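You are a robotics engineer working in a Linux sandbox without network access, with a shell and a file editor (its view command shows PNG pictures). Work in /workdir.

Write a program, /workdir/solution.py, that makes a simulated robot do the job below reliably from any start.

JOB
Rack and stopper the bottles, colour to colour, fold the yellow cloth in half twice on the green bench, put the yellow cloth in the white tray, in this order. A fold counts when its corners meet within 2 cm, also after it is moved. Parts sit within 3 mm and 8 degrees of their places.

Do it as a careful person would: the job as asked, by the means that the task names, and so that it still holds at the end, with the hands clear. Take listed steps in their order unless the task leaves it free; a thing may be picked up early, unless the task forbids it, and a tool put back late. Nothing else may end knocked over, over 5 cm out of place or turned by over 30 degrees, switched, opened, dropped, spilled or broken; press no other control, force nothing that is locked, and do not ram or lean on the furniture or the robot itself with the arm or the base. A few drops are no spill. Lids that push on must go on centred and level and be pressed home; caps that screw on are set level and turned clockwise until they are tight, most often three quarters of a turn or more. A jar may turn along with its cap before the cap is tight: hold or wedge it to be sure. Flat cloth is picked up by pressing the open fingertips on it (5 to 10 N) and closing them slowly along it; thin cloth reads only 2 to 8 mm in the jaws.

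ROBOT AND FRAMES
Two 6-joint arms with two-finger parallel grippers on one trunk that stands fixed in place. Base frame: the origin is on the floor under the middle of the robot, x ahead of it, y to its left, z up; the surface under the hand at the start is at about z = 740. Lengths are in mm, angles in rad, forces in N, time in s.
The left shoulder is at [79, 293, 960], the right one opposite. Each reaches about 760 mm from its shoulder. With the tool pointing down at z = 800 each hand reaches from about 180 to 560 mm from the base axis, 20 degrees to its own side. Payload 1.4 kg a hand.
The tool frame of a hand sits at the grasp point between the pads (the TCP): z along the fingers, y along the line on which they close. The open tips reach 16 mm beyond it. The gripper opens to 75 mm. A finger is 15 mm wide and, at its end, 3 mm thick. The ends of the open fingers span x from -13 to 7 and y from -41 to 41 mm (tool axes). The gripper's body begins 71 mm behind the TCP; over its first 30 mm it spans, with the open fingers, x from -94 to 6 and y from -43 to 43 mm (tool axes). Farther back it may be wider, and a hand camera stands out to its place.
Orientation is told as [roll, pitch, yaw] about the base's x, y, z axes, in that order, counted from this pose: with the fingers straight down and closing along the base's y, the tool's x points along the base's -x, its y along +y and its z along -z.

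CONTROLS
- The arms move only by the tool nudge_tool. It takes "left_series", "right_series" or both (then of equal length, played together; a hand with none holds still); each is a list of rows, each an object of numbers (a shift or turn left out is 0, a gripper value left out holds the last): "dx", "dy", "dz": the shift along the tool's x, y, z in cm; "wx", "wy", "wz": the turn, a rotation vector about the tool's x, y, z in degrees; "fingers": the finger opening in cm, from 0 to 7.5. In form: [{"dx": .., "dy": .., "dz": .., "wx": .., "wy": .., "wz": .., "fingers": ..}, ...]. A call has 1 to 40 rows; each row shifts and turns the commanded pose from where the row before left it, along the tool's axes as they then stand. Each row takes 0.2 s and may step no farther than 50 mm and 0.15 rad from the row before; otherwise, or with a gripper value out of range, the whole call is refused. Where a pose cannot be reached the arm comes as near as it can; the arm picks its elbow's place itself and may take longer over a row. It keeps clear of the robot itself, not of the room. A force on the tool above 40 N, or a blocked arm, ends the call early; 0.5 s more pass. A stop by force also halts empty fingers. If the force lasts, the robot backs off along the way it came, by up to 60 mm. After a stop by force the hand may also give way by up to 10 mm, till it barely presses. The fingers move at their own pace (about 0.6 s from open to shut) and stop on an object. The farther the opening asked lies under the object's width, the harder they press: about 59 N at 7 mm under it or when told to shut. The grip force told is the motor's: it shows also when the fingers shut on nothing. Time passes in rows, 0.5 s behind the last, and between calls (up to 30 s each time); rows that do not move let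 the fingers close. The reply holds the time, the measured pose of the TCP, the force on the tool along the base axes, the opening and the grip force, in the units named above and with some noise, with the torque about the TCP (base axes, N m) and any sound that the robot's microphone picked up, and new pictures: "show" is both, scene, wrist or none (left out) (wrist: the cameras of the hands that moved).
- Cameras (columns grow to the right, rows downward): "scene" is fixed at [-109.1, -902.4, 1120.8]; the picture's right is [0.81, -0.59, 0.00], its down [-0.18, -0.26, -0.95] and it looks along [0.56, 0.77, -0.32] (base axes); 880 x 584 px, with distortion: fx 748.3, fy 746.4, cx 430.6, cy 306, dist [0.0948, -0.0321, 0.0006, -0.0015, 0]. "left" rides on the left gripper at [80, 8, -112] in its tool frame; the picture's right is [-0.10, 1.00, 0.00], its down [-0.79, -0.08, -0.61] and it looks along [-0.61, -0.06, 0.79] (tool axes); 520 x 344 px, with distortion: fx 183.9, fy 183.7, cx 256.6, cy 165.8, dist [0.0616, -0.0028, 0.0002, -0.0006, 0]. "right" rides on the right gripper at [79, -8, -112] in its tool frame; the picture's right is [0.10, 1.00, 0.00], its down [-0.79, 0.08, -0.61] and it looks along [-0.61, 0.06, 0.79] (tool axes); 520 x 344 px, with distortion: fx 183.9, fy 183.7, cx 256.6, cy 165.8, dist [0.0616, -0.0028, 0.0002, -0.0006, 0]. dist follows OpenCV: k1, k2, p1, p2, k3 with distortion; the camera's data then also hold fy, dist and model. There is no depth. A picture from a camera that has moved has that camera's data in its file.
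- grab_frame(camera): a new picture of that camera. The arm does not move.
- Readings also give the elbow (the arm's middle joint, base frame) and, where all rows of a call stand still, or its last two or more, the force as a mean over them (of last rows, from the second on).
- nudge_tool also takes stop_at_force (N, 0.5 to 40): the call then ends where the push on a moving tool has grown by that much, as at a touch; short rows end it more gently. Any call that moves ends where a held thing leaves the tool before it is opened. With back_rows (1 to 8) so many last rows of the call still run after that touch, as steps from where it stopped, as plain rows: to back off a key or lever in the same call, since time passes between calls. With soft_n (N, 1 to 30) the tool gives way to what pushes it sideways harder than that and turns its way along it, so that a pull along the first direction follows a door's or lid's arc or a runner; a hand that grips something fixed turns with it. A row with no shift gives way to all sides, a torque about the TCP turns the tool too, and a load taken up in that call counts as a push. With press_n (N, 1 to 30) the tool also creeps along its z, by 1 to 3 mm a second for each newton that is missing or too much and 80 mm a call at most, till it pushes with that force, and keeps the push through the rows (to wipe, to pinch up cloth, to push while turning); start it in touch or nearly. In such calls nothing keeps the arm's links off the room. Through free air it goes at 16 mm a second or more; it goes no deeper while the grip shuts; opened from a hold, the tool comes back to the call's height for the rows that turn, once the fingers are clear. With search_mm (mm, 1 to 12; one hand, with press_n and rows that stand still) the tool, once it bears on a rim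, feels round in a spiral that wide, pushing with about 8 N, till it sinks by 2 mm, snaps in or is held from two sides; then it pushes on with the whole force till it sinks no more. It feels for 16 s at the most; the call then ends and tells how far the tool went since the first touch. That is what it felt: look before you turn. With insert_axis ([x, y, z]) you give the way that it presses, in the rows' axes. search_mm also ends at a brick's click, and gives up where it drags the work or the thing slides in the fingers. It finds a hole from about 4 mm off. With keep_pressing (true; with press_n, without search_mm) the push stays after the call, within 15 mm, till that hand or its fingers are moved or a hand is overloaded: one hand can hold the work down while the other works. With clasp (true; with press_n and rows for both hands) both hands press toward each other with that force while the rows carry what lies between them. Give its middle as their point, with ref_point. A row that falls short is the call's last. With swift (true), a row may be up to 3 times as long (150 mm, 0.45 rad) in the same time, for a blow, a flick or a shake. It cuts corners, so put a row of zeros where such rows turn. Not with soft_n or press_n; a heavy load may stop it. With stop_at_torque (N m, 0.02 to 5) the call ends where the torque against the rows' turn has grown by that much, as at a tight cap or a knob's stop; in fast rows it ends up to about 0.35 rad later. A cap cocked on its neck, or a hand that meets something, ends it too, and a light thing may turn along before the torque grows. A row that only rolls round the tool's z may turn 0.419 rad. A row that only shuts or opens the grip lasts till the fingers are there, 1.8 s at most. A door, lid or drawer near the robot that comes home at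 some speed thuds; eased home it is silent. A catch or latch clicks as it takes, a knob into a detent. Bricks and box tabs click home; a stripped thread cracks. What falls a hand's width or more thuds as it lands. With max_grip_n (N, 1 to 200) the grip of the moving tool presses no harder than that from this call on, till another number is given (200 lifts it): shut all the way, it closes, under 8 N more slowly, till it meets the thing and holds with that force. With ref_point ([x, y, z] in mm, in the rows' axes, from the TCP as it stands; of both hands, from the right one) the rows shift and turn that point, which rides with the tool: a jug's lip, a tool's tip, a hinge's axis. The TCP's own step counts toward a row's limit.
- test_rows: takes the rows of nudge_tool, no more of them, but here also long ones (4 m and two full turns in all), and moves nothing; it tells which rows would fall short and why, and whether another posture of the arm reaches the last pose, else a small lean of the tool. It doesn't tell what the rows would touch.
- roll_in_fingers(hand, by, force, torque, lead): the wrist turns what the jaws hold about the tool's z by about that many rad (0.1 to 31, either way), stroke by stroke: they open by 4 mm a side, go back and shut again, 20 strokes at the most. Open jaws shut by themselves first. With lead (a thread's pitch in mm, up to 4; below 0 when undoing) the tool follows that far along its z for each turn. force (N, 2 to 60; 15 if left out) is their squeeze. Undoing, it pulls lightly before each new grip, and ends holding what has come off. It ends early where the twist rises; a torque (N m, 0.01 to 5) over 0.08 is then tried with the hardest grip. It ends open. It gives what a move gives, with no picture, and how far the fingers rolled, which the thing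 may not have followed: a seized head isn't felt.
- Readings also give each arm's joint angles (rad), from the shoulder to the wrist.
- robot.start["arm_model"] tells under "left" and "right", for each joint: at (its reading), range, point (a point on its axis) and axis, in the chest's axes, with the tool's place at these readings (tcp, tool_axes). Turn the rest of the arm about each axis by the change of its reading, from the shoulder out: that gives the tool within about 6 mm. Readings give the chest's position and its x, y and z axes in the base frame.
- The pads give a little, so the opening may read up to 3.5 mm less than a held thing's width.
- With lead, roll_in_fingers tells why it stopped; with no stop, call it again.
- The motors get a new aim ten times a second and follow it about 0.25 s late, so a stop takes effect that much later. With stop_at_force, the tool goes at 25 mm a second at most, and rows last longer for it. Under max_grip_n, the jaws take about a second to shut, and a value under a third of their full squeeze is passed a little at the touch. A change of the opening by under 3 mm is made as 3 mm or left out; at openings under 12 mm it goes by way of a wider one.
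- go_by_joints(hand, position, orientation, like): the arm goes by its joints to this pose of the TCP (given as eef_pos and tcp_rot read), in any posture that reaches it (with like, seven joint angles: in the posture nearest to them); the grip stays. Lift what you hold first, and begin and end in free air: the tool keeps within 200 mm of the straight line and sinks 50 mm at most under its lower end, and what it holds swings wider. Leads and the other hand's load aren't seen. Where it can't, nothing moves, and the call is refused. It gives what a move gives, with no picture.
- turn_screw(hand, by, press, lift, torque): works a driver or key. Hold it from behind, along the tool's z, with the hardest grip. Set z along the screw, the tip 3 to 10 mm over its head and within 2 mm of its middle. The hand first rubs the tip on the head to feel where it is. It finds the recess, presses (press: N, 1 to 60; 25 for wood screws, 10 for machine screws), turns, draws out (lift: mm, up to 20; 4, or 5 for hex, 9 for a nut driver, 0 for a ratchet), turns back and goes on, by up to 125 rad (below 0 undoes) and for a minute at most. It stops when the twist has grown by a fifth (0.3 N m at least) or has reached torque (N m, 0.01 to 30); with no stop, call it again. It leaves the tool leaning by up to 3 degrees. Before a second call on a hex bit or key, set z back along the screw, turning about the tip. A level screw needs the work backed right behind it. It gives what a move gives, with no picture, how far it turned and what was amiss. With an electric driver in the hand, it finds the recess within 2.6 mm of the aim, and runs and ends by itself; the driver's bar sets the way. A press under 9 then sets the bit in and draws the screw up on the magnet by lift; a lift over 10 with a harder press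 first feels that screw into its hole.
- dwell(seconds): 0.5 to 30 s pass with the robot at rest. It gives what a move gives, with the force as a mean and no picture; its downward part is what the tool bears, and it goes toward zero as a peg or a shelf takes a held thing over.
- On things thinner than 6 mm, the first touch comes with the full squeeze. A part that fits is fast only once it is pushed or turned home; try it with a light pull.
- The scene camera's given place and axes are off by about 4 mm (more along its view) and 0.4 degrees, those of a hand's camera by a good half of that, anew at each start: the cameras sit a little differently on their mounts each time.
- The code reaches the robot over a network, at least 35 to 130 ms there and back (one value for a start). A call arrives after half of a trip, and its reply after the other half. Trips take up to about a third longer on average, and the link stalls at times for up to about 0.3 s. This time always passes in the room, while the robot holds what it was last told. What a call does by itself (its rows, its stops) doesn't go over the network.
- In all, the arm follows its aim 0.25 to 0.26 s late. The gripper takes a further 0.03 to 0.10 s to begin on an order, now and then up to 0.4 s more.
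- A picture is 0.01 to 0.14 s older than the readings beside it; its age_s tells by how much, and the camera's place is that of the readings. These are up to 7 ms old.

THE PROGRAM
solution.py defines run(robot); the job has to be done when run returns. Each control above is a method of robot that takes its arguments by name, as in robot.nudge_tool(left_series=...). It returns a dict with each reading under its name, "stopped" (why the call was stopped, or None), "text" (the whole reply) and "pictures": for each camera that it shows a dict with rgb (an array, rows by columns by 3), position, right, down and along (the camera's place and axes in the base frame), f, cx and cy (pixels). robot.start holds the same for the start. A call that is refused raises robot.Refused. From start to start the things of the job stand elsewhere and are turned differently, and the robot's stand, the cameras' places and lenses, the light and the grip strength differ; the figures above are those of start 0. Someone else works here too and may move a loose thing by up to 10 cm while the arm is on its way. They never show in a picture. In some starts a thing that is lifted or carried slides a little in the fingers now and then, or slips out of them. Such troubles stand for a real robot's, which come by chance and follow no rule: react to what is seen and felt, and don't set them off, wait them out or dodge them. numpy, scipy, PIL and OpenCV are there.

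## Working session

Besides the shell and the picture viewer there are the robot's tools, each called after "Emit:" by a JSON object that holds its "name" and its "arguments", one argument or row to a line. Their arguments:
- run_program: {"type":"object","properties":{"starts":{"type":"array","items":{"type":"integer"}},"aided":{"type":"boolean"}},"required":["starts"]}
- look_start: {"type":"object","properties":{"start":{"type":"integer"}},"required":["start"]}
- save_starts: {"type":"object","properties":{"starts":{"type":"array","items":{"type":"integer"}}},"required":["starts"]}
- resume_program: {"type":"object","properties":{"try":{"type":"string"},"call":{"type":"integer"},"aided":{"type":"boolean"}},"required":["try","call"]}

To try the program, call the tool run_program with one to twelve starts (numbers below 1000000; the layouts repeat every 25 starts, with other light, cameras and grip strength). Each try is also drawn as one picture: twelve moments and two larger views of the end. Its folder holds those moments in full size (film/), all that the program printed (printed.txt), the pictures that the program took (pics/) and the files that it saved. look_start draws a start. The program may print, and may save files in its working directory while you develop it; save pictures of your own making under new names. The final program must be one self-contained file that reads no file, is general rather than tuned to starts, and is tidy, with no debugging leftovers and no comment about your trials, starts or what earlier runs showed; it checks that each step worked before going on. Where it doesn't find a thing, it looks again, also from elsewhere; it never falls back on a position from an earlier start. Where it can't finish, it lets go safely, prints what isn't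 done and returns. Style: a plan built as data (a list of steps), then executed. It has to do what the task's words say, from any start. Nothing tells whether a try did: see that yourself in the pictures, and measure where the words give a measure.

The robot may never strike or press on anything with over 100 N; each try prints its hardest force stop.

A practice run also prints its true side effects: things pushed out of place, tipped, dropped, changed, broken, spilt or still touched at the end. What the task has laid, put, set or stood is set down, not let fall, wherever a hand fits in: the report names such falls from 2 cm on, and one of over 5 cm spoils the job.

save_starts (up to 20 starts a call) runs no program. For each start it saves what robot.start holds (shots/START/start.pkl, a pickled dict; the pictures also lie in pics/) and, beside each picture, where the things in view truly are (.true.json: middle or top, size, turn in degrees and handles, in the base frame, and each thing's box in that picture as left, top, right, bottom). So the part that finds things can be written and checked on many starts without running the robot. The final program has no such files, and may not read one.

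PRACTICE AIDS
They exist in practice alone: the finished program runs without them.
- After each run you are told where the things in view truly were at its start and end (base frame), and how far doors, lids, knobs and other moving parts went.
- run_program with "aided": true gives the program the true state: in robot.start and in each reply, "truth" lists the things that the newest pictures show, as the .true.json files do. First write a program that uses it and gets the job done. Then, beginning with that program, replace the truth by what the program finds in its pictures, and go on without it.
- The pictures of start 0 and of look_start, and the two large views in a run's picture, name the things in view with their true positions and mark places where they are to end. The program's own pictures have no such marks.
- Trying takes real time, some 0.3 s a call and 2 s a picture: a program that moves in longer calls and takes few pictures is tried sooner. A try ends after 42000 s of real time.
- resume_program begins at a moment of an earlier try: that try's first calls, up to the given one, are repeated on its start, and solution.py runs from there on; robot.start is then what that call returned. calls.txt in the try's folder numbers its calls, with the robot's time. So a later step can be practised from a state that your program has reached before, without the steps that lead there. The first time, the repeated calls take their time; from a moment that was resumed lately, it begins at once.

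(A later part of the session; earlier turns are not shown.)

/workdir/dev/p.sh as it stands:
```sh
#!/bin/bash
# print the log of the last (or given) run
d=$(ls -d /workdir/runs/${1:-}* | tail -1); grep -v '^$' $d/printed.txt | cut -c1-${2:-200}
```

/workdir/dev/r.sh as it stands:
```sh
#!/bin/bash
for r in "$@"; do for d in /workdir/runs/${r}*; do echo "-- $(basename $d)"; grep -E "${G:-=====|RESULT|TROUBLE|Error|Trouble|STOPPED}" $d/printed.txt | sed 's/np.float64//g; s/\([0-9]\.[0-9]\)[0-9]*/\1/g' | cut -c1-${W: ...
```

Emit:
{"name": "run_program", "arguments": {
  "starts": [7,8,9,10,11,12,13,14],
  "aided": true
}}

```text
start 7: the program ran to its end; ended at 349 s after 225 calls; force stops 0; side effects: blue stopper is still touched; picture: runs/035_start7/film.png
truly, at the start (base frame, mm): bottle rack middle [440.0, 360.0, 753.0], turned -90.0 degrees; red density bottle middle [622.0, 281.0, 783.0], turned -92.0 degrees; red stopper middle [554.0, 355.0, 765.0], turned -92.0 degrees; blue density bottle middle [626.0, 425.0, 783.0], turned -92.0 degrees; blue stopper middle [552.0, 284.0, 765.0], turned -92.0 degrees; black density bottle middle [624.0, 353.0, 783.0], turned -92.0 degrees; black stopper middle [556.0, 427.0, 765.0], turned -92.0 degrees; yellow cloth middle [514.0, 40.0, 741.0], its own corners [[367.0, -126.0, 741.0], [664.0, -129.0, 742.0], [662.0, 210.0, 741.0], [364.0, 206.0, 746.0]], 100% lying open; green bench top [520.0, 40.0, 740.0], turned -90.0 degrees; cloth tray top [510.0, -290.0, 744.0], turned -90.0 degrees; white tray middle [510.0, -290.0, 752.0], turned -90.0 degrees
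truly, at the end (base frame, mm): bottle rack middle [441.0, 360.0, 753.0], turned -90.0 degrees; blue stopper middle [551.0, 282.0, 779.0], turned -92.0 degrees; black density bottle middle [446.0, 288.0, 789.0], turned -99.0 degrees; black stopper middle [556.0, 427.0, 765.0], turned -92.0 degrees; yellow cloth middle [514.0, 40.0, 741.0], its own corners [[367.0, -126.0, 741.0], [664.0, -129.0, 742.0], [662.0, 210.0, 741.0], [364.0, 206.0, 746.0]], 100% lying open; green bench top [520.0, 40.0, 740.0], turned -90.0 degrees; cloth tray top [510.0, -290.0, 744.0], turned -90.0 degrees; bottle tray middle [594.0, 354.0, 748.0], turned -92.0 degrees; white tray middle [510.0, -290.0, 752.0], turned -90.0 degrees; density bottle leaflet middle [801.0, 39.0, 873.0], turned -90.0 degrees

start 8: the program ran to its end; ended at 331 s after 211 calls; force stops 0; side effects: black stopper is still touched; picture: runs/035_start8/film.png
truly, at the start (base frame, mm): bottle rack middle [440.0, 210.0, 753.0], turned -90.0 degrees; red density bottle middle [632.0, 119.0, 783.0], turned -90.0 degrees; red stopper middle [562.0, 191.0, 765.0], turned -90.0 degrees; blue density bottle middle [631.0, 263.0, 783.0], turned -90.0 degrees; blue stopper middle [562.0, 119.0, 765.0], turned -90.0 degrees; black density bottle middle [632.0, 191.0, 783.0], turned -90.0 degrees; black stopper middle [561.0, 263.0, 765.0], turned -90.0 degrees; yellow cloth middle [514.0, -110.0, 741.0], its own corners [[367.0, -276.0, 741.0], [664.0, -279.0, 742.0], [662.0, 60.0, 741.0], [364.0, 56.0, 746.0]], 100% lying open; green bench top [520.0, -110.0, 740.0], turned -90.0 degrees; cloth tray top [510.0, -440.0, 744.0], turned -90.0 degrees
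truly, at the end (base frame, mm): bottle rack middle [440.0, 210.0, 753.0], turned -90.0 degrees; red density bottle middle [445.0, 282.0, 789.0], turned -30.0 degrees; red stopper middle [445.0, 282.0, 835.0], turned -80.0 degrees; blue density bottle middle [446.0, 210.0, 789.0], turned -69.0 degrees; blue stopper middle [445.0, 210.0, 835.0], turned -82.0 degrees; black density bottle middle [445.0, 137.0, 789.0], turned -102.0 degrees; black stopper middle [563.0, 264.0, 783.0], turned -90.0 degrees; yellow cloth middle [514.0, -110.0, 741.0], its own corners [[367.0, -276.0, 741.0], [664.0, -279.0, 742.0], [662.0, 60.0, 741.0], [364.0, 56.0, 746.0]], 100% lying open; green bench top [520.0, -110.0, 740.0], turned -90.0 degrees; cloth tray top [510.0, -440.0, 744.0], turned -90.0 degrees; bottle tray middle [602.0, 192.0, 748.0], turned -90.0 degrees; white tray middle [510.0, -440.0, 752.0], turned -90.0 degrees

start 9: the program ran to its end; ended at 43 s after 26 calls; force stops 0; side effects: red bottle is still touched; picture: runs/035_start9/film.png
truly, at the start (base frame, mm): bottle rack middle [440.0, 310.0, 753.0], turned -90.0 degrees; red density bottle middle [639.0, 221.0, 783.0], turned -87.0 degrees; red stopper middle [565.0, 289.0, 765.0], turned -87.0 degrees; blue density bottle middle [631.0, 365.0, 783.0], turned -87.0 degrees; blue stopper middle [569.0, 217.0, 765.0], turned -87.0 degrees; black density bottle middle [635.0, 293.0, 783.0], turned -87.0 degrees; black stopper middle [561.0, 361.0, 765.0], turned -87.0 degrees; yellow cloth middle [514.0, -10.0, 741.0], its own corners [[367.0, -176.0, 741.0], [664.0, -179.0, 742.0], [662.0, 160.0, 741.0], [364.0, 156.0, 746.0]], 100% lying open; green bench top [520.0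, -10.0, 740.0], turned -90.0 degrees; cloth tray top [510.0, -340.0, 744.0], turned -90.0 degrees
truly, at the end (base frame, mm): bottle rack middle [440.0, 310.0, 753.0], turned -90.0 degrees; red density bottle middle [605.0, 234.0, 783.0], turned -98.0 degrees; red stopper middle [565.0, 289.0, 765.0], turned -87.0 degrees; blue density bottle middle [631.0, 365.0, 783.0], turned -87.0 degrees; blue stopper middle [569.0, 217.0, 765.0], turned -87.0 degrees; black density bottle middle [635.0, 293.0, 783.0], turned -87.0 degrees; black stopper middle [561.0, 361.0, 765.0], turned -87.0 degrees; yellow cloth middle [514.0, -10.0, 741.0], its own corners [[367.0, -176.0, 741.0], [664.0, -179.0, 742.0], [662.0, 160.0, 741.0], [364.0, 156.0, 746.0]], 100% lying open; green bench top [520.0, -10.0, 740.0], turned -90.0 degrees; cloth tray top [510.0, -340.0, 744.0], turned -90.0 degrees; bottle tray middle [605.0, 291.0, 748.0], turned -87.0 degrees; white tray middle [510.0, -340.0, 752.0], turned -90.0 degrees; density bottle leaflet middle [805.0, -10.0, 873.0], turned -90.0 degrees

start 10: the program ran to its end; ended at 208 s after 130 calls; force stops 0; side effects: red stopper is still touched; picture: runs/035_start10/film.png
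truly, at the start (base frame, mm): bottle rack middle [440.0, 260.0, 753.0], turned -90.0 degrees; red density bottle middle [639.0, 187.0, 783.0], turned -89.0 degrees; red stopper middle [567.0, 257.0, 765.0], turned -89.0 degrees; blue density bottle middle [635.0, 331.0, 783.0], turned -89.0 degrees; blue stopper middle [569.0, 185.0, 765.0], turned -89.0 degrees; black density bottle middle [637.0, 259.0, 783.0], turned -89.0 degrees; black stopper middle [565.0, 329.0, 765.0], turned -89.0 degrees; yellow cloth middle [514.0, -60.0, 741.0], its own corners [[367.0, -226.0, 741.0], [664.0, -229.0, 742.0], [662.0, 110.0, 741.0], [364.0, 106.0, 746.0]], 100% lying open; green bench top [520.0, -60.0, 740.0], turned -90.0 degrees; cloth tray top [510.0, -390.0, 744.0], turned -90.0 degrees; white tray middle [510.0, -390.0, 752.0], turned -90.0 degrees
truly, at the end (base frame, mm): bottle rack middle [440.0, 260.0, 753.0], turned -90.0 degrees; red stopper middle [569.0, 258.0, 783.0], turned -89.0 degrees; blue stopper middle [569.0, 186.0, 765.0], turned -89.0 degrees; black density bottle middle [445.0, 188.0, 789.0], turned -100.0 degrees; black stopper middle [566.0, 330.0, 765.0], turned -89.0 degrees; yellow cloth middle [514.0, -60.0, 741.0], its own corners [[367.0, -226.0, 741.0], [664.0, -229.0, 742.0], [662.0, 110.0, 741.0], [364.0, 106.0, 746.0]], 100% lying open; green bench top [520.0, -60.0, 740.0], turned -90.0 degrees; cloth tray top [510.0, -390.0, 744.0], turned -90.0 degrees; bottle tray middle [607.0, 259.0, 748.0], turned -89.0 degrees; white tray middle [510.0, -390.0, 752.0], turned -90.0 degrees; density bottle leaflet middle [798.0, -44.0, 873.0], turned -90.0 degrees

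start 11: the program ran to its end; ended at 282 s after 181 calls; force stops 0; side effects: black stopper is still touched; picture: runs/035_start11/film.png
truly, at the start (base frame, mm): bottle rack middle [440.0, 260.0, 753.0], turned -90.0 degrees; red density bottle middle [630.0, 167.0, 783.0], turned -89.0 degrees; red stopper middle [559.0, 238.0, 765.0], turned -89.0 degrees; blue density bottle middle [627.0, 311.0, 783.0], turned -89.0 degrees; blue stopper middle [560.0, 166.0, 765.0], turned -89.0 degrees; black density bottle middle [629.0, 239.0, 783.0], turned -89.0 degrees; black stopper middle [557.0, 310.0, 765.0], turned -89.0 degrees; yellow cloth middle [514.0, -60.0, 741.0], its own corners [[367.0, -226.0, 741.0], [664.0, -229.0, 742.0], [662.0, 110.0, 741.0], [364.0, 106.0, 746.0]], 100% lying open; green bench top [520.0, -60.0, 740.0], turned -90.0 degrees; cloth tray top [510.0, -390.0, 744.0], turned -90.0 degrees
truly, at the end (base frame, mm): bottle rack middle [440.0, 260.0, 753.0], turned -90.0 degrees; red density bottle middle [445.0, 332.0, 789.0], turned -26.0 degrees; red stopper middle [445.0, 331.0, 835.0], turned -77.0 degrees; blue density bottle middle [446.0, 260.0, 789.0], turned -66.0 degrees; blue stopper middle [446.0, 259.0, 835.0], turned -80.0 degrees; black density bottle middle [445.0, 187.0, 789.0], turned -99.0 degrees; black stopper middle [557.0, 311.0, 781.0], turned -89.0 degrees; yellow cloth middle [514.0, -60.0, 741.0], its own corners [[367.0, -226.0, 741.0], [664.0, -229.0, 742.0], [662.0, 110.0, 741.0], [364.0, 106.0, 746.0]], 100% lying open; green bench top [520.0, -60.0, 740.0], turned -90.0 degrees; cloth tray top [510.0, -390.0, 744.0], turned -90.0 degrees; bottle tray middle [597.0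, 240.0, 748.0], turned -89.0 degrees; white tray middle [510.0, -390.0, 752.0], turned -90.0 degrees; density bottle leaflet middle [798.0, -60.0, 873.0], turned -91.0 degrees

start 12: the program ran to its end; ended at 198 s after 128 calls; force stops 0; side effects: red stopper is still touched; picture: runs/035_start12/film.png
truly, at the start (base frame, mm): bottle rack middle [440.0, 260.0, 753.0], turned -90.0 degrees; red density bottle middle [644.0, 195.0, 783.0], turned -89.0 degrees; red stopper middle [573.0, 266.0, 765.0], turned -89.0 degrees; blue density bottle middle [642.0, 339.0, 783.0], turned -89.0 degrees; blue stopper middle [574.0, 194.0, 765.0], turned -89.0 degrees; black density bottle middle [643.0, 267.0, 783.0], turned -89.0 degrees; black stopper middle [572.0, 338.0, 765.0], turned -89.0 degrees; yellow cloth middle [514.0, -60.0, 741.0], its own corners [[367.0, -226.0, 741.0], [664.0, -229.0, 742.0], [662.0, 110.0, 741.0], [364.0, 106.0, 746.0]], 100% lying open; green bench top [520.0, -60.0, 740.0], turned -90.0 degrees; cloth tray top [510.0, -390.0, 744.0], turned -90.0 degrees
truly, at the end (base frame, mm): bottle rack middle [440.0, 260.0, 753.0], turned -90.0 degrees; red density bottle middle [445.0, 331.0, 789.0], turned -119.0 degrees; red stopper middle [572.0, 267.0, 779.0], turned -88.0 degrees; blue density bottle middle [445.0, 261.0, 789.0], turned -69.0 degrees; blue stopper middle [573.0, 195.0, 765.0], turned -89.0 degrees; black density bottle middle [445.0, 188.0, 789.0], turned -102.0 degrees; black stopper middle [572.0, 339.0, 765.0], turned -89.0 degrees; yellow cloth middle [514.0, -60.0, 741.0], its own corners [[367.0, -226.0, 741.0], [664.0, -229.0, 742.0], [662.0, 110.0, 741.0], [364.0, 106.0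, 746.0]], 100% lying open; green bench top [520.0, -60.0, 740.0], turned -90.0 degrees; cloth tray top [510.0, -390.0, 744.0], turned -90.0 degrees; bottle tray middle [613.0, 267.0, 748.0], turned -89.0 degrees; white tray middle [510.0, -390.0, 752.0], turned -90.0 degrees; density bottle leaflet middle [791.0, -77.0, 873.0], turned -89.0 degrees

start 13: the program ran to its end; ended at 388 s after 247 calls; force stops 0; side effects: black stopper is still touched; picture: runs/035_start13/film.png
truly, at the start (base frame, mm): bottle rack middle [440.0, 260.0, 753.0], turned -90.0 degrees; red density bottle middle [637.0, 188.0, 783.0], turned -92.0 degrees; red stopper middle [570.0, 263.0, 765.0], turned -92.0 degrees; blue density bottle middle [643.0, 332.0, 783.0], turned -92.0 degrees; blue stopper middle [567.0, 191.0, 765.0], turned -92.0 degrees; black density bottle middle [640.0, 260.0, 783.0], turned -92.0 degrees; black stopper middle [573.0, 335.0, 765.0], turned -92.0 degrees; yellow cloth middle [514.0, -60.0, 741.0], its own corners [[367.0, -226.0, 741.0], [664.0, -229.0, 742.0], [662.0, 110.0, 741.0], [364.0, 106.0, 746.0]], 100% lying open; green bench top [520.0, -60.0, 740.0], turned -90.0 degrees; cloth tray top [510.0, -390.0, 744.0], turned -90.0 degrees
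truly, at the end (base frame, mm): bottle rack middle [441.0, 260.0, 753.0], turned -90.0 degrees; red density bottle middle [447.0, 332.0, 789.0], turned -122.0 degrees; red stopper middle [447.0, 332.0, 835.0], turned -83.0 degrees; blue density bottle middle [446.0, 260.0, 789.0], turned -71.0 degrees; blue stopper middle [446.0, 261.0, 836.0], turned -54.0 degrees; black density bottle middle [447.0, 188.0, 789.0], turned -105.0 degrees; black stopper middle [573.0, 334.0, 781.0], turned -92.0 degrees; yellow cloth middle [514.0, -60.0, 741.0], its own corners [[367.0, -226.0, 741.0], [664.0, -229.0, 742.0], [662.0, 110.0, 741.0], [364.0, 106.0, 746.0]], 100% lying open; green bench top [520.0, -60.0, 740.0], turned -90.0 degrees; cloth tray top [510.0, -390.0, 744.0], turned -90.0 degrees; bottle tray middle [609.0, 261.0, 748.0], turned -92.0 degrees; white tray middle [510.0, -390.0, 752.0], turned -90.0 degrees

start 14: the program ran to its end; ended at 266 s after 165 calls; force stops 0; side effects: blue stopper is still touched; picture: runs/035_start14/film.png
truly, at the start (base frame, mm): bottle rack middle [440.0, 160.0, 753.0], turned -90.0 degrees; red density bottle middle [626.0, 81.0, 783.0], turned -91.0 degrees; red stopper middle [557.0, 154.0, 765.0], turned -91.0 degrees; blue density bottle middle [627.0, 225.0, 783.0], turned -91.0 degrees; blue stopper middle [556.0, 82.0, 765.0], turned -91.0 degrees; black density bottle middle [627.0, 153.0, 783.0], turned -91.0 degrees; black stopper middle [557.0, 226.0, 765.0], turned -91.0 degrees; yellow cloth middle [514.0, -160.0, 741.0], its own corners [[367.0, -326.0, 741.0], [664.0, -329.0, 742.0], [662.0, 10.0, 741.0], [364.0, 6.0, 746.0]], 100% lying open; green bench top [520.0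, -160.0, 740.0], turned -90.0 degrees; cloth tray top [510.0, -490.0, 744.0], turned -90.0 degrees
truly, at the end (base frame, mm): bottle rack middle [440.0, 160.0, 753.0], turned -90.0 degrees; red density bottle middle [446.0, 233.0, 789.0], turned -125.0 degrees; red stopper middle [446.0, 233.0, 835.0], turned -83.0 degrees; blue density bottle middle [445.0, 161.0, 789.0], turned -73.0 degrees; blue stopper middle [552.0, 82.0, 770.0], turned -90.0 degrees; black density bottle middle [445.0, 89.0, 789.0], turned -105.0 degrees; black stopper middle [556.0, 226.0, 765.0], turned -91.0 degrees; yellow cloth middle [514.0, -160.0, 741.0], its own corners [[367.0, -326.0, 741.0], [664.0, -329.0, 742.0], [662.0, 10.0, 741.0], [364.0, 6.0, 746.0]], 100% lying open; green bench top [520.0, -160.0, 740.0], turned -90.0 degrees; cloth tray top [510.0, -490.0, 744.0], turned -90.0 degrees; bottle tray middle [595.0, 153.0, 748.0], turned -91.0 degrees; white tray middle [510.0, -490.0, 752.0], turned -90.0 degrees; density bottle leaflet middle [796.0, -161.0, 873.0], turned -89.0 degrees
```

```bash
cd /workdir; G='TROUBLE|Error|Trouble|STOPPED|MOVED|SLID|sunk|released' W=110 dev/r.sh 035 | grep -v 'sunk 1[0-9]\|released True.*\(9\|10\)\.[0-9]*\] TRUE' | sed 's/RESULT //; s/  */ /g' | cut -c1-100 | head -150
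```

```text
-- 035_start10
 MOVED red density bottle [639.0, 187.0, 783.0] [618.0, 209.0, 783.0] -89.0 0
released True [ 1.5 -0.6 10. ] TRUE [-1. 1. 16.] tilt 0
 seen XXXX..X... corr [0.6 0.1 0.8] [ 0. -0. -0.1] load False SLID [13.3 0. 38.7] ax [0.4 0.3]
released True [ 0.1 -0.4 10. ] TRUE [ 1. 0. 16.] tilt 0
released True [ 0.4 0.4 10. ] TRUE [ 0. 0. 16.] tilt 0
 raise Trouble(f"the {self.side} arm cannot reach {goal[:3, 3].round()}")
<run_path>.Trouble: the left arm cannot reach [567. 259. 884.]
-- 035_start11
released True [ 0.8 0.1 10. ] TRUE [ 1. 0. 16.] tilt 0
released True [ 0.1 -0.2 10. ] TRUE [ 1. 0. 16.] tilt 0
sunk 4.6 [-0.9 0.2 4.7] TRUE [-1. 0. 5.] tilt 1 [1.8 0.8 6.6]
 seen XXXXXX.X.. corr [0.6 0.2 0.5] [ 0. -0. 0.] load False SLID [ 5.3 0.1 36. ] ax [0.5 0.2]
 seen X......X.. corr [ 1.4 0.3 -0. ] [-0. -0.2 0.4] load True SLID [ 5.4 -0. 35.5] ax [1.3 0.3]
released True [-0.3 -0.4 65.2] TRUE [ 1. 0. 14.] tilt 0
sunk 7.0 [-1.1 0.3 7.1] TRUE [0. 1. 7.] tilt 0 [0.6 0.2 5.8]
 seen XXXXXXX.X. corr [ 0.7 -0.2 1.2] [ 0. -0.1 -0. ] load False SLID [ 6.3 0. 33.1] ax [ 0.2 -0. ]
 seen XX......X. corr [ 0.5 -0.6 -0.2] [-0.1 -0.1 -0. ] load False SLID [ 6.3 0. 33.1] ax [1. 0.]
released True [ 0.6 -0.4 65. ] TRUE [ 0. 1. 14.] tilt 0
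 raise Trouble(f"the {self.side} arm cannot reach {goal[:3, 3].round()}")
<run_path>.Trouble: the left arm cannot reach [554. 310. 887.]
-- 035_start12
released True [ 0.9 -0.6 10. ] TRUE [ 0. 1. 16.] tilt 0
released True [ 0.4 0.4 10. ] TRUE [ 0. -1. 16.] tilt 0
released True [ 0.2 -0.3 10. ] TRUE [ 0. 0. 16.] tilt 0
 raise Trouble(f"the {self.side} arm cannot reach {goal[:3, 3].round()}")
<run_path>.Trouble: the left arm cannot reach [569. 267. 879.]
-- 035_start13
sunk 8.5 [-0.1 0.5 8.5] TRUE [1. 0. 9.] tilt 0 [-0.4 0.6 0.7]
released True [ 1.4 -0.4 10. ] TRUE [-1. 0. 16.] tilt 0
sunk 3.9 [-0.1 0.3 4. ] TRUE [1. 1. 5.] tilt 1 [0.7 0. 6.1]
 seen XXXXXX.X.. corr [0.5 0.2 0.5] [-0. -0.1 0. ] load False SLID [ 4.5 -0.2 32.4] ax [-1.4 -0.1]
released True [ 0.8 -0.2 65.2] TRUE [ 0. 0. 14.] tilt 0
sunk 0.9 [-0.2 -0.4 0.9] TRUE [ 3. -1. 0.] tilt 1 [ 0.5 0.5 10.3]
sunk 1.0 [ 0.3 -1. 1. ] TRUE [ 3. -1. 0.] tilt 1 [-0.2 0.3 9.1]
sunk 0.9 [0.5 1. 0.9] TRUE [4. 1. 0.] tilt 1 [-1.7 0. 6.8]
sunk 1.0 [-1.3 0.7 1.1] TRUE [2. 1. 0.] tilt 0 [-0.6 0. 8.3]
sunk 5.8 [-3.8 -0.5 5.9] TRUE [ 0. -1. 5.] tilt 1 [ 0. -0.5 5.5]
 seen XXXXXXX.X. corr [ 0.4 -1.4 0.7] [-0. -0.2 -0.1] load False SLID [ 7.5 -0.2 31.3] ax [-1.5 0.3]
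 seen XX......X. corr [ 0.1 -0.9 -0.3] [-0.1 -0. -0. ] load False SLID [ 7.5 -0.2 31.3] ax [-0.9 0.3
released True [ 1.4 0.7 65. ] TRUE [ 0. -1. 13.] tilt 3
 raise Trouble(f"the {self.side} arm cannot reach {goal[:3, 3].round()}")
<run_path>.Trouble: the left arm cannot reach [573. 335. 886.]
-- 035_start14
 seen XXX....X.. corr [-0.5 0.5 0.8] [ 0. -0.2 0. ] load True SLID [20.9 -0. 32.3] ax [ 0.6 -0.2]
released True [ 2.3 0.4 10. ] TRUE [ 0. -1. 16.] tilt 0
released True [ 0.6 0.2 10. ] TRUE [ 0. -1. 16.] tilt 0
sunk 7.0 [-1. -0.7 7.1] TRUE [-1. -1. 8.] tilt 2 [0.3 0. 4.5]
 seen XXXXXX.X.. corr [ 0.3 -0.8 0.9] [-0.1 -0.1 -0. ] load False SLID [ 6.3 -0.3 34.2] ax [-0.8 0.2
released True [ 0.4 0.7 65.3] TRUE [ 0. 0. 14.] tilt 1
 raise Trouble(f"the {self.side} arm cannot reach {goal[:3, 3].round()}")
<run_path>.Trouble: the left arm cannot reach [547. 82. 886.]
-- 035_start7
 seen XXXX...XX. corr [-0.7 -1.3 -0.1] [-0. 0.2 -0.1] load True SLID [15.4 -0.2 34.9] ax [-0.7 0.1]
released True [ 0.8 0.2 10. ] TRUE [ 0. 0. 16.] tilt 0
 seen XXXXX.X.X. corr [-0.3 0.7 0.2] [-0. 0.1 -0.1] load True SLID [10.9 0.1 36.1] ax [-2. 0.3]
sunk 1.5 [-0.1 -0.4 1.5] TRUE [0. 0. 2.] tilt 1 [-0.9 0.6 6.2]
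 MOVED red density bottle [445.0, 432.0, 789.0] [444.0, 432.0, 794.0] -100.0 1
 MOVED red density bottle [444.0, 432.0, 794.0] [445.0, 432.0, 789.0] -101.0 0
sunk 1.4 [-1.4 -0.9 1.5] TRUE [-1. -1. 2.] tilt 1 [1.9 0.8 7.2]
 MOVED red density bottle [445.0, 432.0, 789.0] [444.0, 432.0, 794.0] -101.0 1
 MOVED red density bottle [445.0, 433.0, 791.0] [445.0, 431.0, 793.0] -101.0 2
 MOVED red density bottle [445.0, 431.0, 792.0] [446.0, 432.0, 789.0] -101.0 0
sunk 2.8 [-1. -0.4 2.8] TRUE [0. 0. 3.] tilt 1 [1.7 0.2 7.4]
 MOVED red density bottle [447.0, 432.0, 789.0] [446.0, 432.0, 792.0] -101.0 0
 MOVED red density bottle [446.0, 432.0, 792.0] [444.0, 432.0, 794.0] -101.0 1
 MOVED red density bottle [444.0, 431.0, 793.0] [446.0, 431.0, 789.0] -101.0 0
sunk 3.3 [-1.2 -0.3 3.3] TRUE [ 0. -1. 4.] tilt 1 [1. 0.7 7. ]
 MOVED red density bottle [446.0, 431.0, 789.0] [445.0, 431.0, 795.0] -101.0 0
 MOVED red density bottle [445.0, 431.0, 795.0] [446.0, 431.0, 789.0] -101.0 1
sunk 3.0 [-1.1 -0.1 3. ] TRUE [0. 0. 4.] tilt 1 [1.1 1.6 6.2]
 MOVED red density bottle [446.0, 431.0, 789.0] [446.0, 431.0, 797.0] -101.0 1
 MOVED red density bottle [446.0, 431.0, 797.0] [444.0, 433.0, 794.0] -101.0 0
 MOVED red density bottle [444.0, 432.0, 794.0] [446.0, 432.0, 789.0] -101.0 0
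sunk 3.6 [-1. -0.4 3.6] TRUE [ 0. -1. 4.] tilt 2 [2.2 0.3 6.5]
 seen XXXXXX.X.. corr [2.6 1. 2.7] [ 0. -0.4 0.1] load False SLID [ 6.4 -0.1 36.2] ax [-1.7 -0.1]
released True [-0.5 -0.1 66. ] TRUE [ 0. 0. 14.] tilt 2
 raise Trouble(f"the {self.side} arm cannot reach {goal[:3, 3].round()}")
<run_path>.Trouble: the left arm cannot reach [546. 281. 878.]
-- 035_start8
 seen XXXX...... corr [ 0.2 -0.3 1. ] [-0. -0. -0.] load False SLID [13.4 0.2 37.5] ax [ 0. -0.1]
 seen .XX.X.X.X. corr [ 0.1 0.6 -0.5] [ 0.2 -0. -0.1] load True SLID [12.6 0.6 36.8] ax [-2.4 0.5]
released True [ 0.1 -0.8 10. ] TRUE [ 0. 1. 16.] tilt 0
sunk 3.8 [-1.7 -0.3 3.8] TRUE [-1. 0. 5.] tilt 0 [0.5 0. 5.9]
 seen XXXXXX.X.. corr [ 0.3 -0.5 1.2] [-0.1 -0.1 -0. ] load False SLID [ 6.5 0.3 35.5] ax [0.8 0.4]
released True [ 0.1 0.2 65.6] TRUE [ 0. 0. 14.] tilt 0
sunk 0.2 [-0.6 -0.1 0.3] TRUE [2. 0. 0.] tilt 1 [-1.2 0.5 7.8]
sunk 4.9 [-1.6 0.5 5. ] TRUE [1. 0. 5.] tilt 1 [-0.8 0.7 6.4]
 seen XXXXXXX.X. corr [ 0.5 -0.5 1.5] [-0. -0.1 -0. ] load True SLID [ 6.2 0.1 32. ] ax [-0.2 0.2]
released True [ 0.5 -0.1 65. ] TRUE [ 1. 0. 14.] tilt 1
 raise Trouble(f"the {self.side} arm cannot reach {goal[:3, 3].round()}")
<run_path>.Trouble: the left arm cannot reach [565. 261. 880.]
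-- 035_start9
 MOVED red density bottle [639.0, 221.0, 783.0] [611.0, 232.0, 783.0] -87.0 0
#26 43s move<seat:1145 L[606.3 232.4 838.9] t25 w19.1 F[-1. -1. 0.] foot[608.9 233.4 802.6] STOPPED 
 raise Trouble(f"the {thing.name} slipped out")
<run_path>.Trouble: the red bottle slipped out
```

```bash
cd /workdir; dev/p.sh 035_start9 260 | sed -n '/=====/,$p' | grep -v '^ *File\|^    [a-z~^]' | cut -c1-230 | head -50; dev/p.sh 035_start10 150 | sed -n '/=====/,$p' | head -8;  python3 - <<'E'
import pickle
L=pickle.load(open('/workdir/runs/035_start9/log.pkl','rb'))
e=[e for e in L if e[0]=='send'][-1]; print(e[2]['stopped']); print([l for l in e[2]['text'].split('\n') if not l.startswith(('left_','right_','chest'))])
E
```

```text
===== red bottle [640.2 220.3 744.    0. ] [445.2 381.8 740.1   0. ]
#8 16s move<pick:1081 L[616.  202.1 882.9] t35 w66.0 F[-9.  4. -2.] 
   MOVED red density bottle [639.0, 221.0, 783.0] [611.0, 232.0, 783.0] -87.0 0
#9 17s look_both<look:960<pick:1082 L[616.1 202.1 883.2] t35 w66.0 F[-6.  3. -2.] 
   seen ...XXXX.X.  corr [ 0.1  0.6 -2.5] [ 0.1  0.3 -0.2] 
#10 19s move<pick:1081 L[582.6 218.5 872.5] t24 w66.0 F[ 6. -2. -1.] 
#11 20s look_both<look:960<pick:1082 L[582.6 218.6 872.4] t24 w66.0 F[ 6. -2.  0.] 
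   seen ...XXXXXX.  corr [-0.4 -1.9 -0.1] [-0.   0.2 -0.1] 
#12 22s move<pick:1087 L[610.3 228.6 837.5] t25 w66.0 F[-8.  1.  0.] 
#13 22s look_both<look:960<pick:1088 L[610.4 228.6 837.6] t25 w66.0 F[-6.  0. -1.] 
   seen ...XXXXXX.  corr [ 0.1  0.3 -0. ] [ 0.1 -0.1  0.1] 
#14 26s move<land:948<home_in:1059 L[608.1 230.9 784.9] t25 w66.0 F[-4.  2.  1.] 
#15 26s steady<land:949<home_in:1059 L[608.3 231.7 785.6] t25 w66.0 F[1. 0. 1.] 
#16 27s look_both<look:960<home_in:1060 L[608.3 231.8 785.4] t25 w66.0 F[-0. -0. -1.] 
   seen ...XXXXXX.  corr [ 0.7  1.7 -0.9] [-0.1 -0.1  0.1] 
RESULT miss 0 [-0.3 -4.6 -3. ] 
#17 30s move<land:948<home_in:1059 L[610.2 226.8 785. ] t25 w66.0 F[-0.  0.  2.] 
#18 30s steady<land:949<home_in:1059 L[610.7 227.7 786.2] t25 w66.0 F[-6.  1. -0.] 
#19 31s look_both<look:960<home_in:1060 L[610.7 227.6 786. ] t25 w66.0 F[-3.  1.  0.] 
   seen ...XXXXXX.  corr [0.3 0.4 0.2] [ 0.  -0.   0.1] 
RESULT miss 1 [-2.3  1.1 -4.8] 
#20 34s move<land:948<home_in:1059 L[608.6 229.6 780.3] t25 w66.0 F[ 4. -1.  1.] 
#21 34s steady<land:949<home_in:1059 L[608.9 231.5 780.4] t25 w66.0 F[-6.  1. -1.] 
#22 35s look_both<look:960<home_in:1060 L[609.1 231.5 780.6] t25 w66.0 F[-4.  1.  0.] 
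   seen ...XX.XXX.  corr [-0.2 -0.9 -0.1] [ 0.  -0.  -0.1] 
RESULT miss 2 [-0.2 -1.3  0.9] 
#23 38s grip<pick:1095 L[608.8 230.6 780.6] t25 w44.0 F[-3. -0.  1.] 
#24 39s look_both<look:960<pick:1101 L[608.8 230.6 780.6] t25 w44.0 F[-3.  1.  0.] foot[611.8 231.8 744.3] 
   seen ....XXXXX.  corr [-0.  -0.1  0. ] [ 0.   0.  -0.1] load True [12.5 -0.2 34.2] ax [ 0. -0.]
#25 41s move<seat:1144 L[608.8 229.3 791.5] t25 w44.0 F[ 6. -1. -4.] foot[611.6 230.5 755.2] 
#26 43s move<seat:1145 L[606.3 232.4 838.9] t25 w19.1 F[-1. -1.  0.] foot[608.9 233.4 802.6] STOPPED stopped in row 5 (left hand): the held thing left the tool; the commanded pose is now the measured one stopped in row 5 (left han
Traceback (most recent call last):
<run_path>.Trouble: the red bottle slipped out
real time 48
===== red bottle [639.2 185.6 743.9   0. ] [448.4 332.9 740.2   0. ]
#8 17s move<pick:1081 L[623.2 210.8 881.6] t35 w65.9 F[-10.   1.  -1.] 
#9 18s look_both<look:960<pick:1082 L[623.2 210.4 881.7] t35 w65.9 F[-6.  0. -1.] 
   seen ...X...X..  corr [-1.   1.1 -1.9] [0.2 0.2 0.2] 
#10 20s move<pick:1087 L[635.8 189.1 836.4] t35 w65.9 F[-7.  0. -1.] 
   MOVED red density bottle [639.0, 187.0, 783.0] [618.0, 209.0, 783.0] -89.0 0
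#11 21s look_both<look:960<pick:1088 L[635.8 189.1 836.5] t35 w65.9 F[-6.  1.  1.] 
   seen ...X...X..  corr [0.1 0.2 1.3] [ 0.  -0.2 -0. ] 
stopped in row 5 (left hand): the held thing left the tool; the commanded pose is now the measured one
['time: 42.7', "left joints allow a turn about the tool's z of: [2.618, -1.396]", 'stopped in row 5 (left hand): the held thing left the tool; the commanded pose is now the measured one']
```

```bash
cd /workdir; dev/p.sh 035_start13 170 | sed -n '/===== blue stopper/,$p' | grep -A0 -E 'seen|RESULT|grip<' | sed 's/  */ /g' | head -34; grep -E 'RESULT push' runs/035_start{7,8,11,13,14}/printed.txt | grep -v 'push 5' | sed 's/runs.035_//; s/.printed.txt:RESULT//; s/\([0-9]\.[0-9]\)[0-9]*/\1/g; s/  */ /g'
```

```text
 seen .......X.. corr [4.2 1.7 0.3] [ 0.2 -0.5 -0.3] 
--
 seen .......X.. corr [-0.6 -0.1 -0.8] [-0.1 0.2 -0.1] 
--
 seen .......X.. corr [-0.1 -0.1 -0.5] [-0. 0.1 -0. ] 
RESULT miss 0 [ 0.4 1.2 -5.2] 
--
 seen .......X.. corr [-0.3 -0.7 0.1] [0. 0. 0.] 
RESULT miss 1 [-0.8 -0.6 1.5] 
#169 270s grip<pick:1095 L[566.2 191.2 773.9] t20 w15.5 F[1. 0. 0.] 
--
 seen .......... corr [-0. -0. 0.] [-0. 0. -0.] load True [ 8.1 0. 31.2] ax [ 0. -0.]
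--
 seen XXXXXXX.X. corr [-2.1 -0.4 1.4] [-0. 0.1 0.3] load True [ 7.9 -0. 31.1] ax [0.2 0.1]
--
 seen XXXXXXX.X. corr [ 0.1 -0.5 -0.4] [-0.1 -0. -0.1] load True [ 7.7 -0.1 31. ] ax [0. 0.1]
RESULT miss 0 [ 1.2 -1.5 -2.5] TRUE [ 3. -2. -6.] tilt 0
--
 seen XXXXXXX.X. corr [0.4 0.6 0.2] [ 0. -0. 0.] load True [ 7.9 -0.1 31.1] ax [0.2 0.2]
RESULT miss 1 [-1.3 1.7 -0.4] TRUE [ 1. 1. -4.] tilt 0
--
 seen XXXXXXX.X. corr [-0.1 -0.6 -0.2] [-0.1 0.1 -0.1] load True [ 7.8 -0. 31. ] ax [0.2 0.3]
RESULT miss 2 [0. 1.1 0.3] TRUE [ 2. 1. -3.] tilt 0
--
 seen XXXXXXX.X. corr [0.3 0.6 0.1] [0. 0.1 0. ] load True [ 7.8 -0.1 31.1] ax [0.1 0.1]
RESULT miss 3 [ 0.8 -0.5 0.3] TRUE [ 3. -1. -3.] tilt 0
--
 seen XXXXXXX.X. corr [ 0.2 -0.3 0.1] [-0. -0. -0.1] load True [ 7.9 -0.2 31.1] ax [-0.5 0.2]
RESULT sunk 0.9433627422963582 [-0.2 -0.4 0.9] TRUE [ 3. -1. 0.] tilt 1 [ 0.5 0.5 10.3]
--
 seen XXXXXXX.X. corr [-0.2 -0. -0.3] [-0. 0. 0.] load True [ 7.8 -0.1 31.1] ax [-0.1 0. ]
RESULT miss 4 [ 0.3 -1. -0.1] TRUE [ 3. -1. -4.] tilt 0
--
 seen XXXXXXX.X. corr [ 0.1 -0. 0.1] [ 0. 0. -0.] load True [ 7.8 -0.2 31.1] ax [-0.4 0.1]
start7 push 8 4.6 TRUE [0. 0. 5.] tilt 2 [ 0.9 -0.2 11.1]
start7 push 17 8.8 TRUE [0. 0. 9.] tilt 2 [-0.8 -0.8 17.9]
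start7 push 27 14.8 TRUE [ 0. 0. 14.] tilt 2 [-0.5 0.1 25.8]
start8 push 8 7.3 TRUE [0. 0. 8.] tilt 0 [-3. 0.2 8.8]
start8 push 17 13.8 TRUE [ 1. 0. 14.] tilt 1 [ 1. -0.7 16.9]
start8 push 27 19.0 TRUE [ 0. 0. 14.] tilt 0 [ 1. -0.3 27.7]
start8 push 8 8.1 TRUE [1. 0. 8.] tilt 1 [ 0.3 -0.5 10.2]
start8 push 17 12.4 TRUE [ 0. 0. 13.] tilt 1 [-1.9 0.3 17.4]
start8 push 27 21.7 TRUE [ 0. 0. 14.] tilt 1 [-2.9 -0.6 26.5]
start11 push 8 7.9 TRUE [0. 0. 8.] tilt 1 [0.8 0.7 9.5]
start11 push 17 11.3 TRUE [ 0. 0. 11.] tilt 1 [-0.7 0.1 18.4]
start11 push 27 18.7 TRUE [ 0. 0. 14.] tilt 0 [-0.7 0.6 26.7]
start11 push 8 10.9 TRUE [-1. 1. 11.] tilt 0 [-0.9 -0.6 9.7]
start11 push 17 14.1 TRUE [ 0. 1. 14.] tilt 0 [ 0.2 0.2 18.7]
start11 push 27 21.0 TRUE [ 0. 1. 14.] tilt 0 [-0.8 0.2 28.8]
start13 push 8 6.3 TRUE [1. 1. 8.] tilt 1 [-2.2 -0.7 7.7]
start13 push 17 12.3 TRUE [ 0. 1. 14.] tilt 2 [-2. 0. 16.6]
start13 push 27 18.3 TRUE [ 0. 0. 14.] tilt 1 [-2. 0.2 26.7]
start13 push 8 9.8 TRUE [ 0. -1. 9.] tilt 1 [0.8 0.1 9.1]
start13 push 17 14.0 TRUE [ 0. 0. 13.] tilt 1 [-1. -0.2 19.5]
start13 push 27 20.3 TRUE [ 0. 0. 14.] tilt 2 [-2.9 0.4 29. ]
start14 push 8 11.3 TRUE [ 0. -1. 12.] tilt 2 [0.7 0.1 9.1]
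start14 push 17 13.6 TRUE [ 0. -1. 14.] tilt 2 [-0.8 1. 19.1]
start14 push 27 19.8 TRUE [ 0. -1. 14.] tilt 2 [-1.9 0.9 29.3]
```

```bash
cd /workdir
grep -h STOPPED runs/0{2,3}*/printed.txt | sed -E 's/^#[0-9]+ [0-9]+s //; s/ [LR]\[.*STOPPED/ /; s/:[0-9]+//g; s/row [0-9]+/row/' | cut -c1-130 | sort | uniq -c | sort -rn | head -20; grep -hE 'RESULT (flat|half|quarter|pinch|scoop)' runs/03[0-3]*/printed.txt | sed 's/np.float64//g; s/\([0-9]\.[0-9]\)[0-9]*/\1/g' | sort | cut -c1-150 | awk 'NR%3==0' | head -50
```

```text
      1 scoop<lay_in_tray  stopped in row (right hand): the held thing left the tool; the commanded pose is now the measured one stopped i
      1 scoop<lay_in_tray  stopped in row (right hand): the force on the tool passed its limit at 40 N (the readings are from after the st
      1 move<seat  stopped in row (left hand): the held thing left the tool; the commanded pose is now the measured one stopped in row 5 (
      1 move<scoop<lay_in_tray  stopped in row (right hand): the force on the tool passed its limit at 40 N (the readings are from after t
RESULT flat ((296.0), (335.5)) -0.0 [ 505.1 -341.3  740.1   -0. ]
RESULT flat ((296.3), (335.7)) 0.0 [ 505.7 -341.   740.1   -0. ]
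RESULT flat ((296.5), (336.8)) 0.2 [ 504.2 -341.   740.2   -0. ]
RESULT flat ((296.7), (337.2)) -0.0 [ 505.7 -442.3  740.2   -0. ]
RESULT flat ((298.0), (337.3)) -0.0 [ 506.9 -441.7  740.2   -0. ]
RESULT half ((146.7), (340.6)) 0.3 corners [[421, -126, 741], [429, -128, 744], [427, 211, 743], [425, 210, 741]] pairs 9 3 far 339
RESULT half ((147.4), (340.5)) 0.3 at [423  11 741] rel [[0,-336,0],[5,-338,4],[3,0,2]] FAR 338
RESULT half ((147.7), (340.5)) 0.4 at [426  59 741] rel [[-1,-336,0],[5,-338,3],[2,1,2]] FAR 339
RESULT half ((148.1), (341.4)) -0.3 at [426 108 741] rel [[-3,-336,0],[2,-338,3],[3,1,2]] FAR 339
RESULT half ((148.5), (342.1)) -0.6 corners [[423, -327, 741], [426, -329, 745], [428, 9, 742], [425, 10, 741]] pairs 5 3 far 339
RESULT half ((148.8), (339.7)) 0.3 corners [[428, -124, 741], [431, -126, 744], [428, 213, 743], [426, 213, 741]] pairs 5 3 far 339
RESULT pinch 1 [[15.5, -3.2], [-19.6, -2.5], [-14.1, -2.5], [21.5, 5.3]] 2.1 2.1
RESULT pinch 1 [[15.9, -2.9], [-19.1, -1.8], [-15.9, -1.0], [20.0, 2.9]] 2.0 2.0
RESULT pinch 1 [[16.0, -2.8], [-17.0, -0.3], [-16.3, -0.5], [18.3, 4.0]] 2.4 1.9
RESULT pinch 1 [[16.3, -2.7], [-19.1, -1.8], [-16.8, 0.1], [19.6, 4.6]] 2.2 2.2
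RESULT pinch 1 [[17.3, -3.1], [-16.9, -0.5], [-18.7, 2.6], [16.8, 2.6]] 2.2 2.2
RESULT pinch 1 [[20.4, -4.5], [-14.5, 0.9], [-18.3, 2.3], [15.9, 2.0]] 2.2 2.1
RESULT pinch 2 [[-0.0, 0.0], [-13.0, 13.6], [-11.4, -13.1], [-0.0, 0.0]] 3.4
RESULT pinch 2 [[-0.0, 0.0], [-7.2, 17.3], [-9.9, -12.9], [-0.0, 0.0]] 2.9
RESULT pinch 2 [[-0.4, 17.9], [2.3, -21.3]] 3.1 10
RESULT pinch 2 [[14.6, 24.9], [17.3, -23.0]] 2.4 10
RESULT pinch 2 [[4.0, 23.3], [3.2, -21.1]] 2.7 10
RESULT quarter ((132.9), (168.3)) -24.4 at [469  42 744] rel [[14,-6,-1],[8,-13,-3],[24,-23,-3]] FAR 33
RESULT quarter ((146.0), (178.8)) -18.4 at [464  40 743] rel [[-8,0,-1],[-1,-6,-2],[6,-1,1]] FAR 14
RESULT quarter ((148.7), (168.6)) -16.1 at [468  -5 742] rel [[-6,-1,-1],[-5,-12,-1],[2,-1,2]] FAR 13
RESULT quarter ((151.9), (175.8)) 3.2 corners [[413, -141, 741], [420, -159, 741], [425, -143, 743], [417, -140, 742]] pairs 19 9 far 19
RESULT quarter ((154.1), (168.7)) -14.0 at [ 462 -160  743] rel [[-3,-1,-1],[0,-5,-2],[4,1,1]] FAR 8
RESULT quarter ((156.9), (161.6)) -8.2 at [444   5 741] rel [[-10,3,1],[-4,-9,0],[7,-5,2]] FAR 19
RESULT scoop -12.7 5.7 25 at [ 464 -169  743] rel [[-5,4,0],[-2,4,-2],[9,-7,1]] FAR 18
RESULT scoop -14.6 5.9 10 at [469  -7 742] rel [[-6,-1,-1],[-6,-9,-1],[2,-2,2]] FAR 11
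RESULT scoop -23.7 2.9 15 at [471  43 743] rel [[14,-11,0],[10,-19,-2],[27,-21,-2]] FAR 34
RESULT scoop [ 355.2 -106.7] -0.5 3.5
RESULT scoop [ 359.2 -158.9] -2.6 3.0
RESULT scoop [ 364.  -309.5] 3.2 3.4
```

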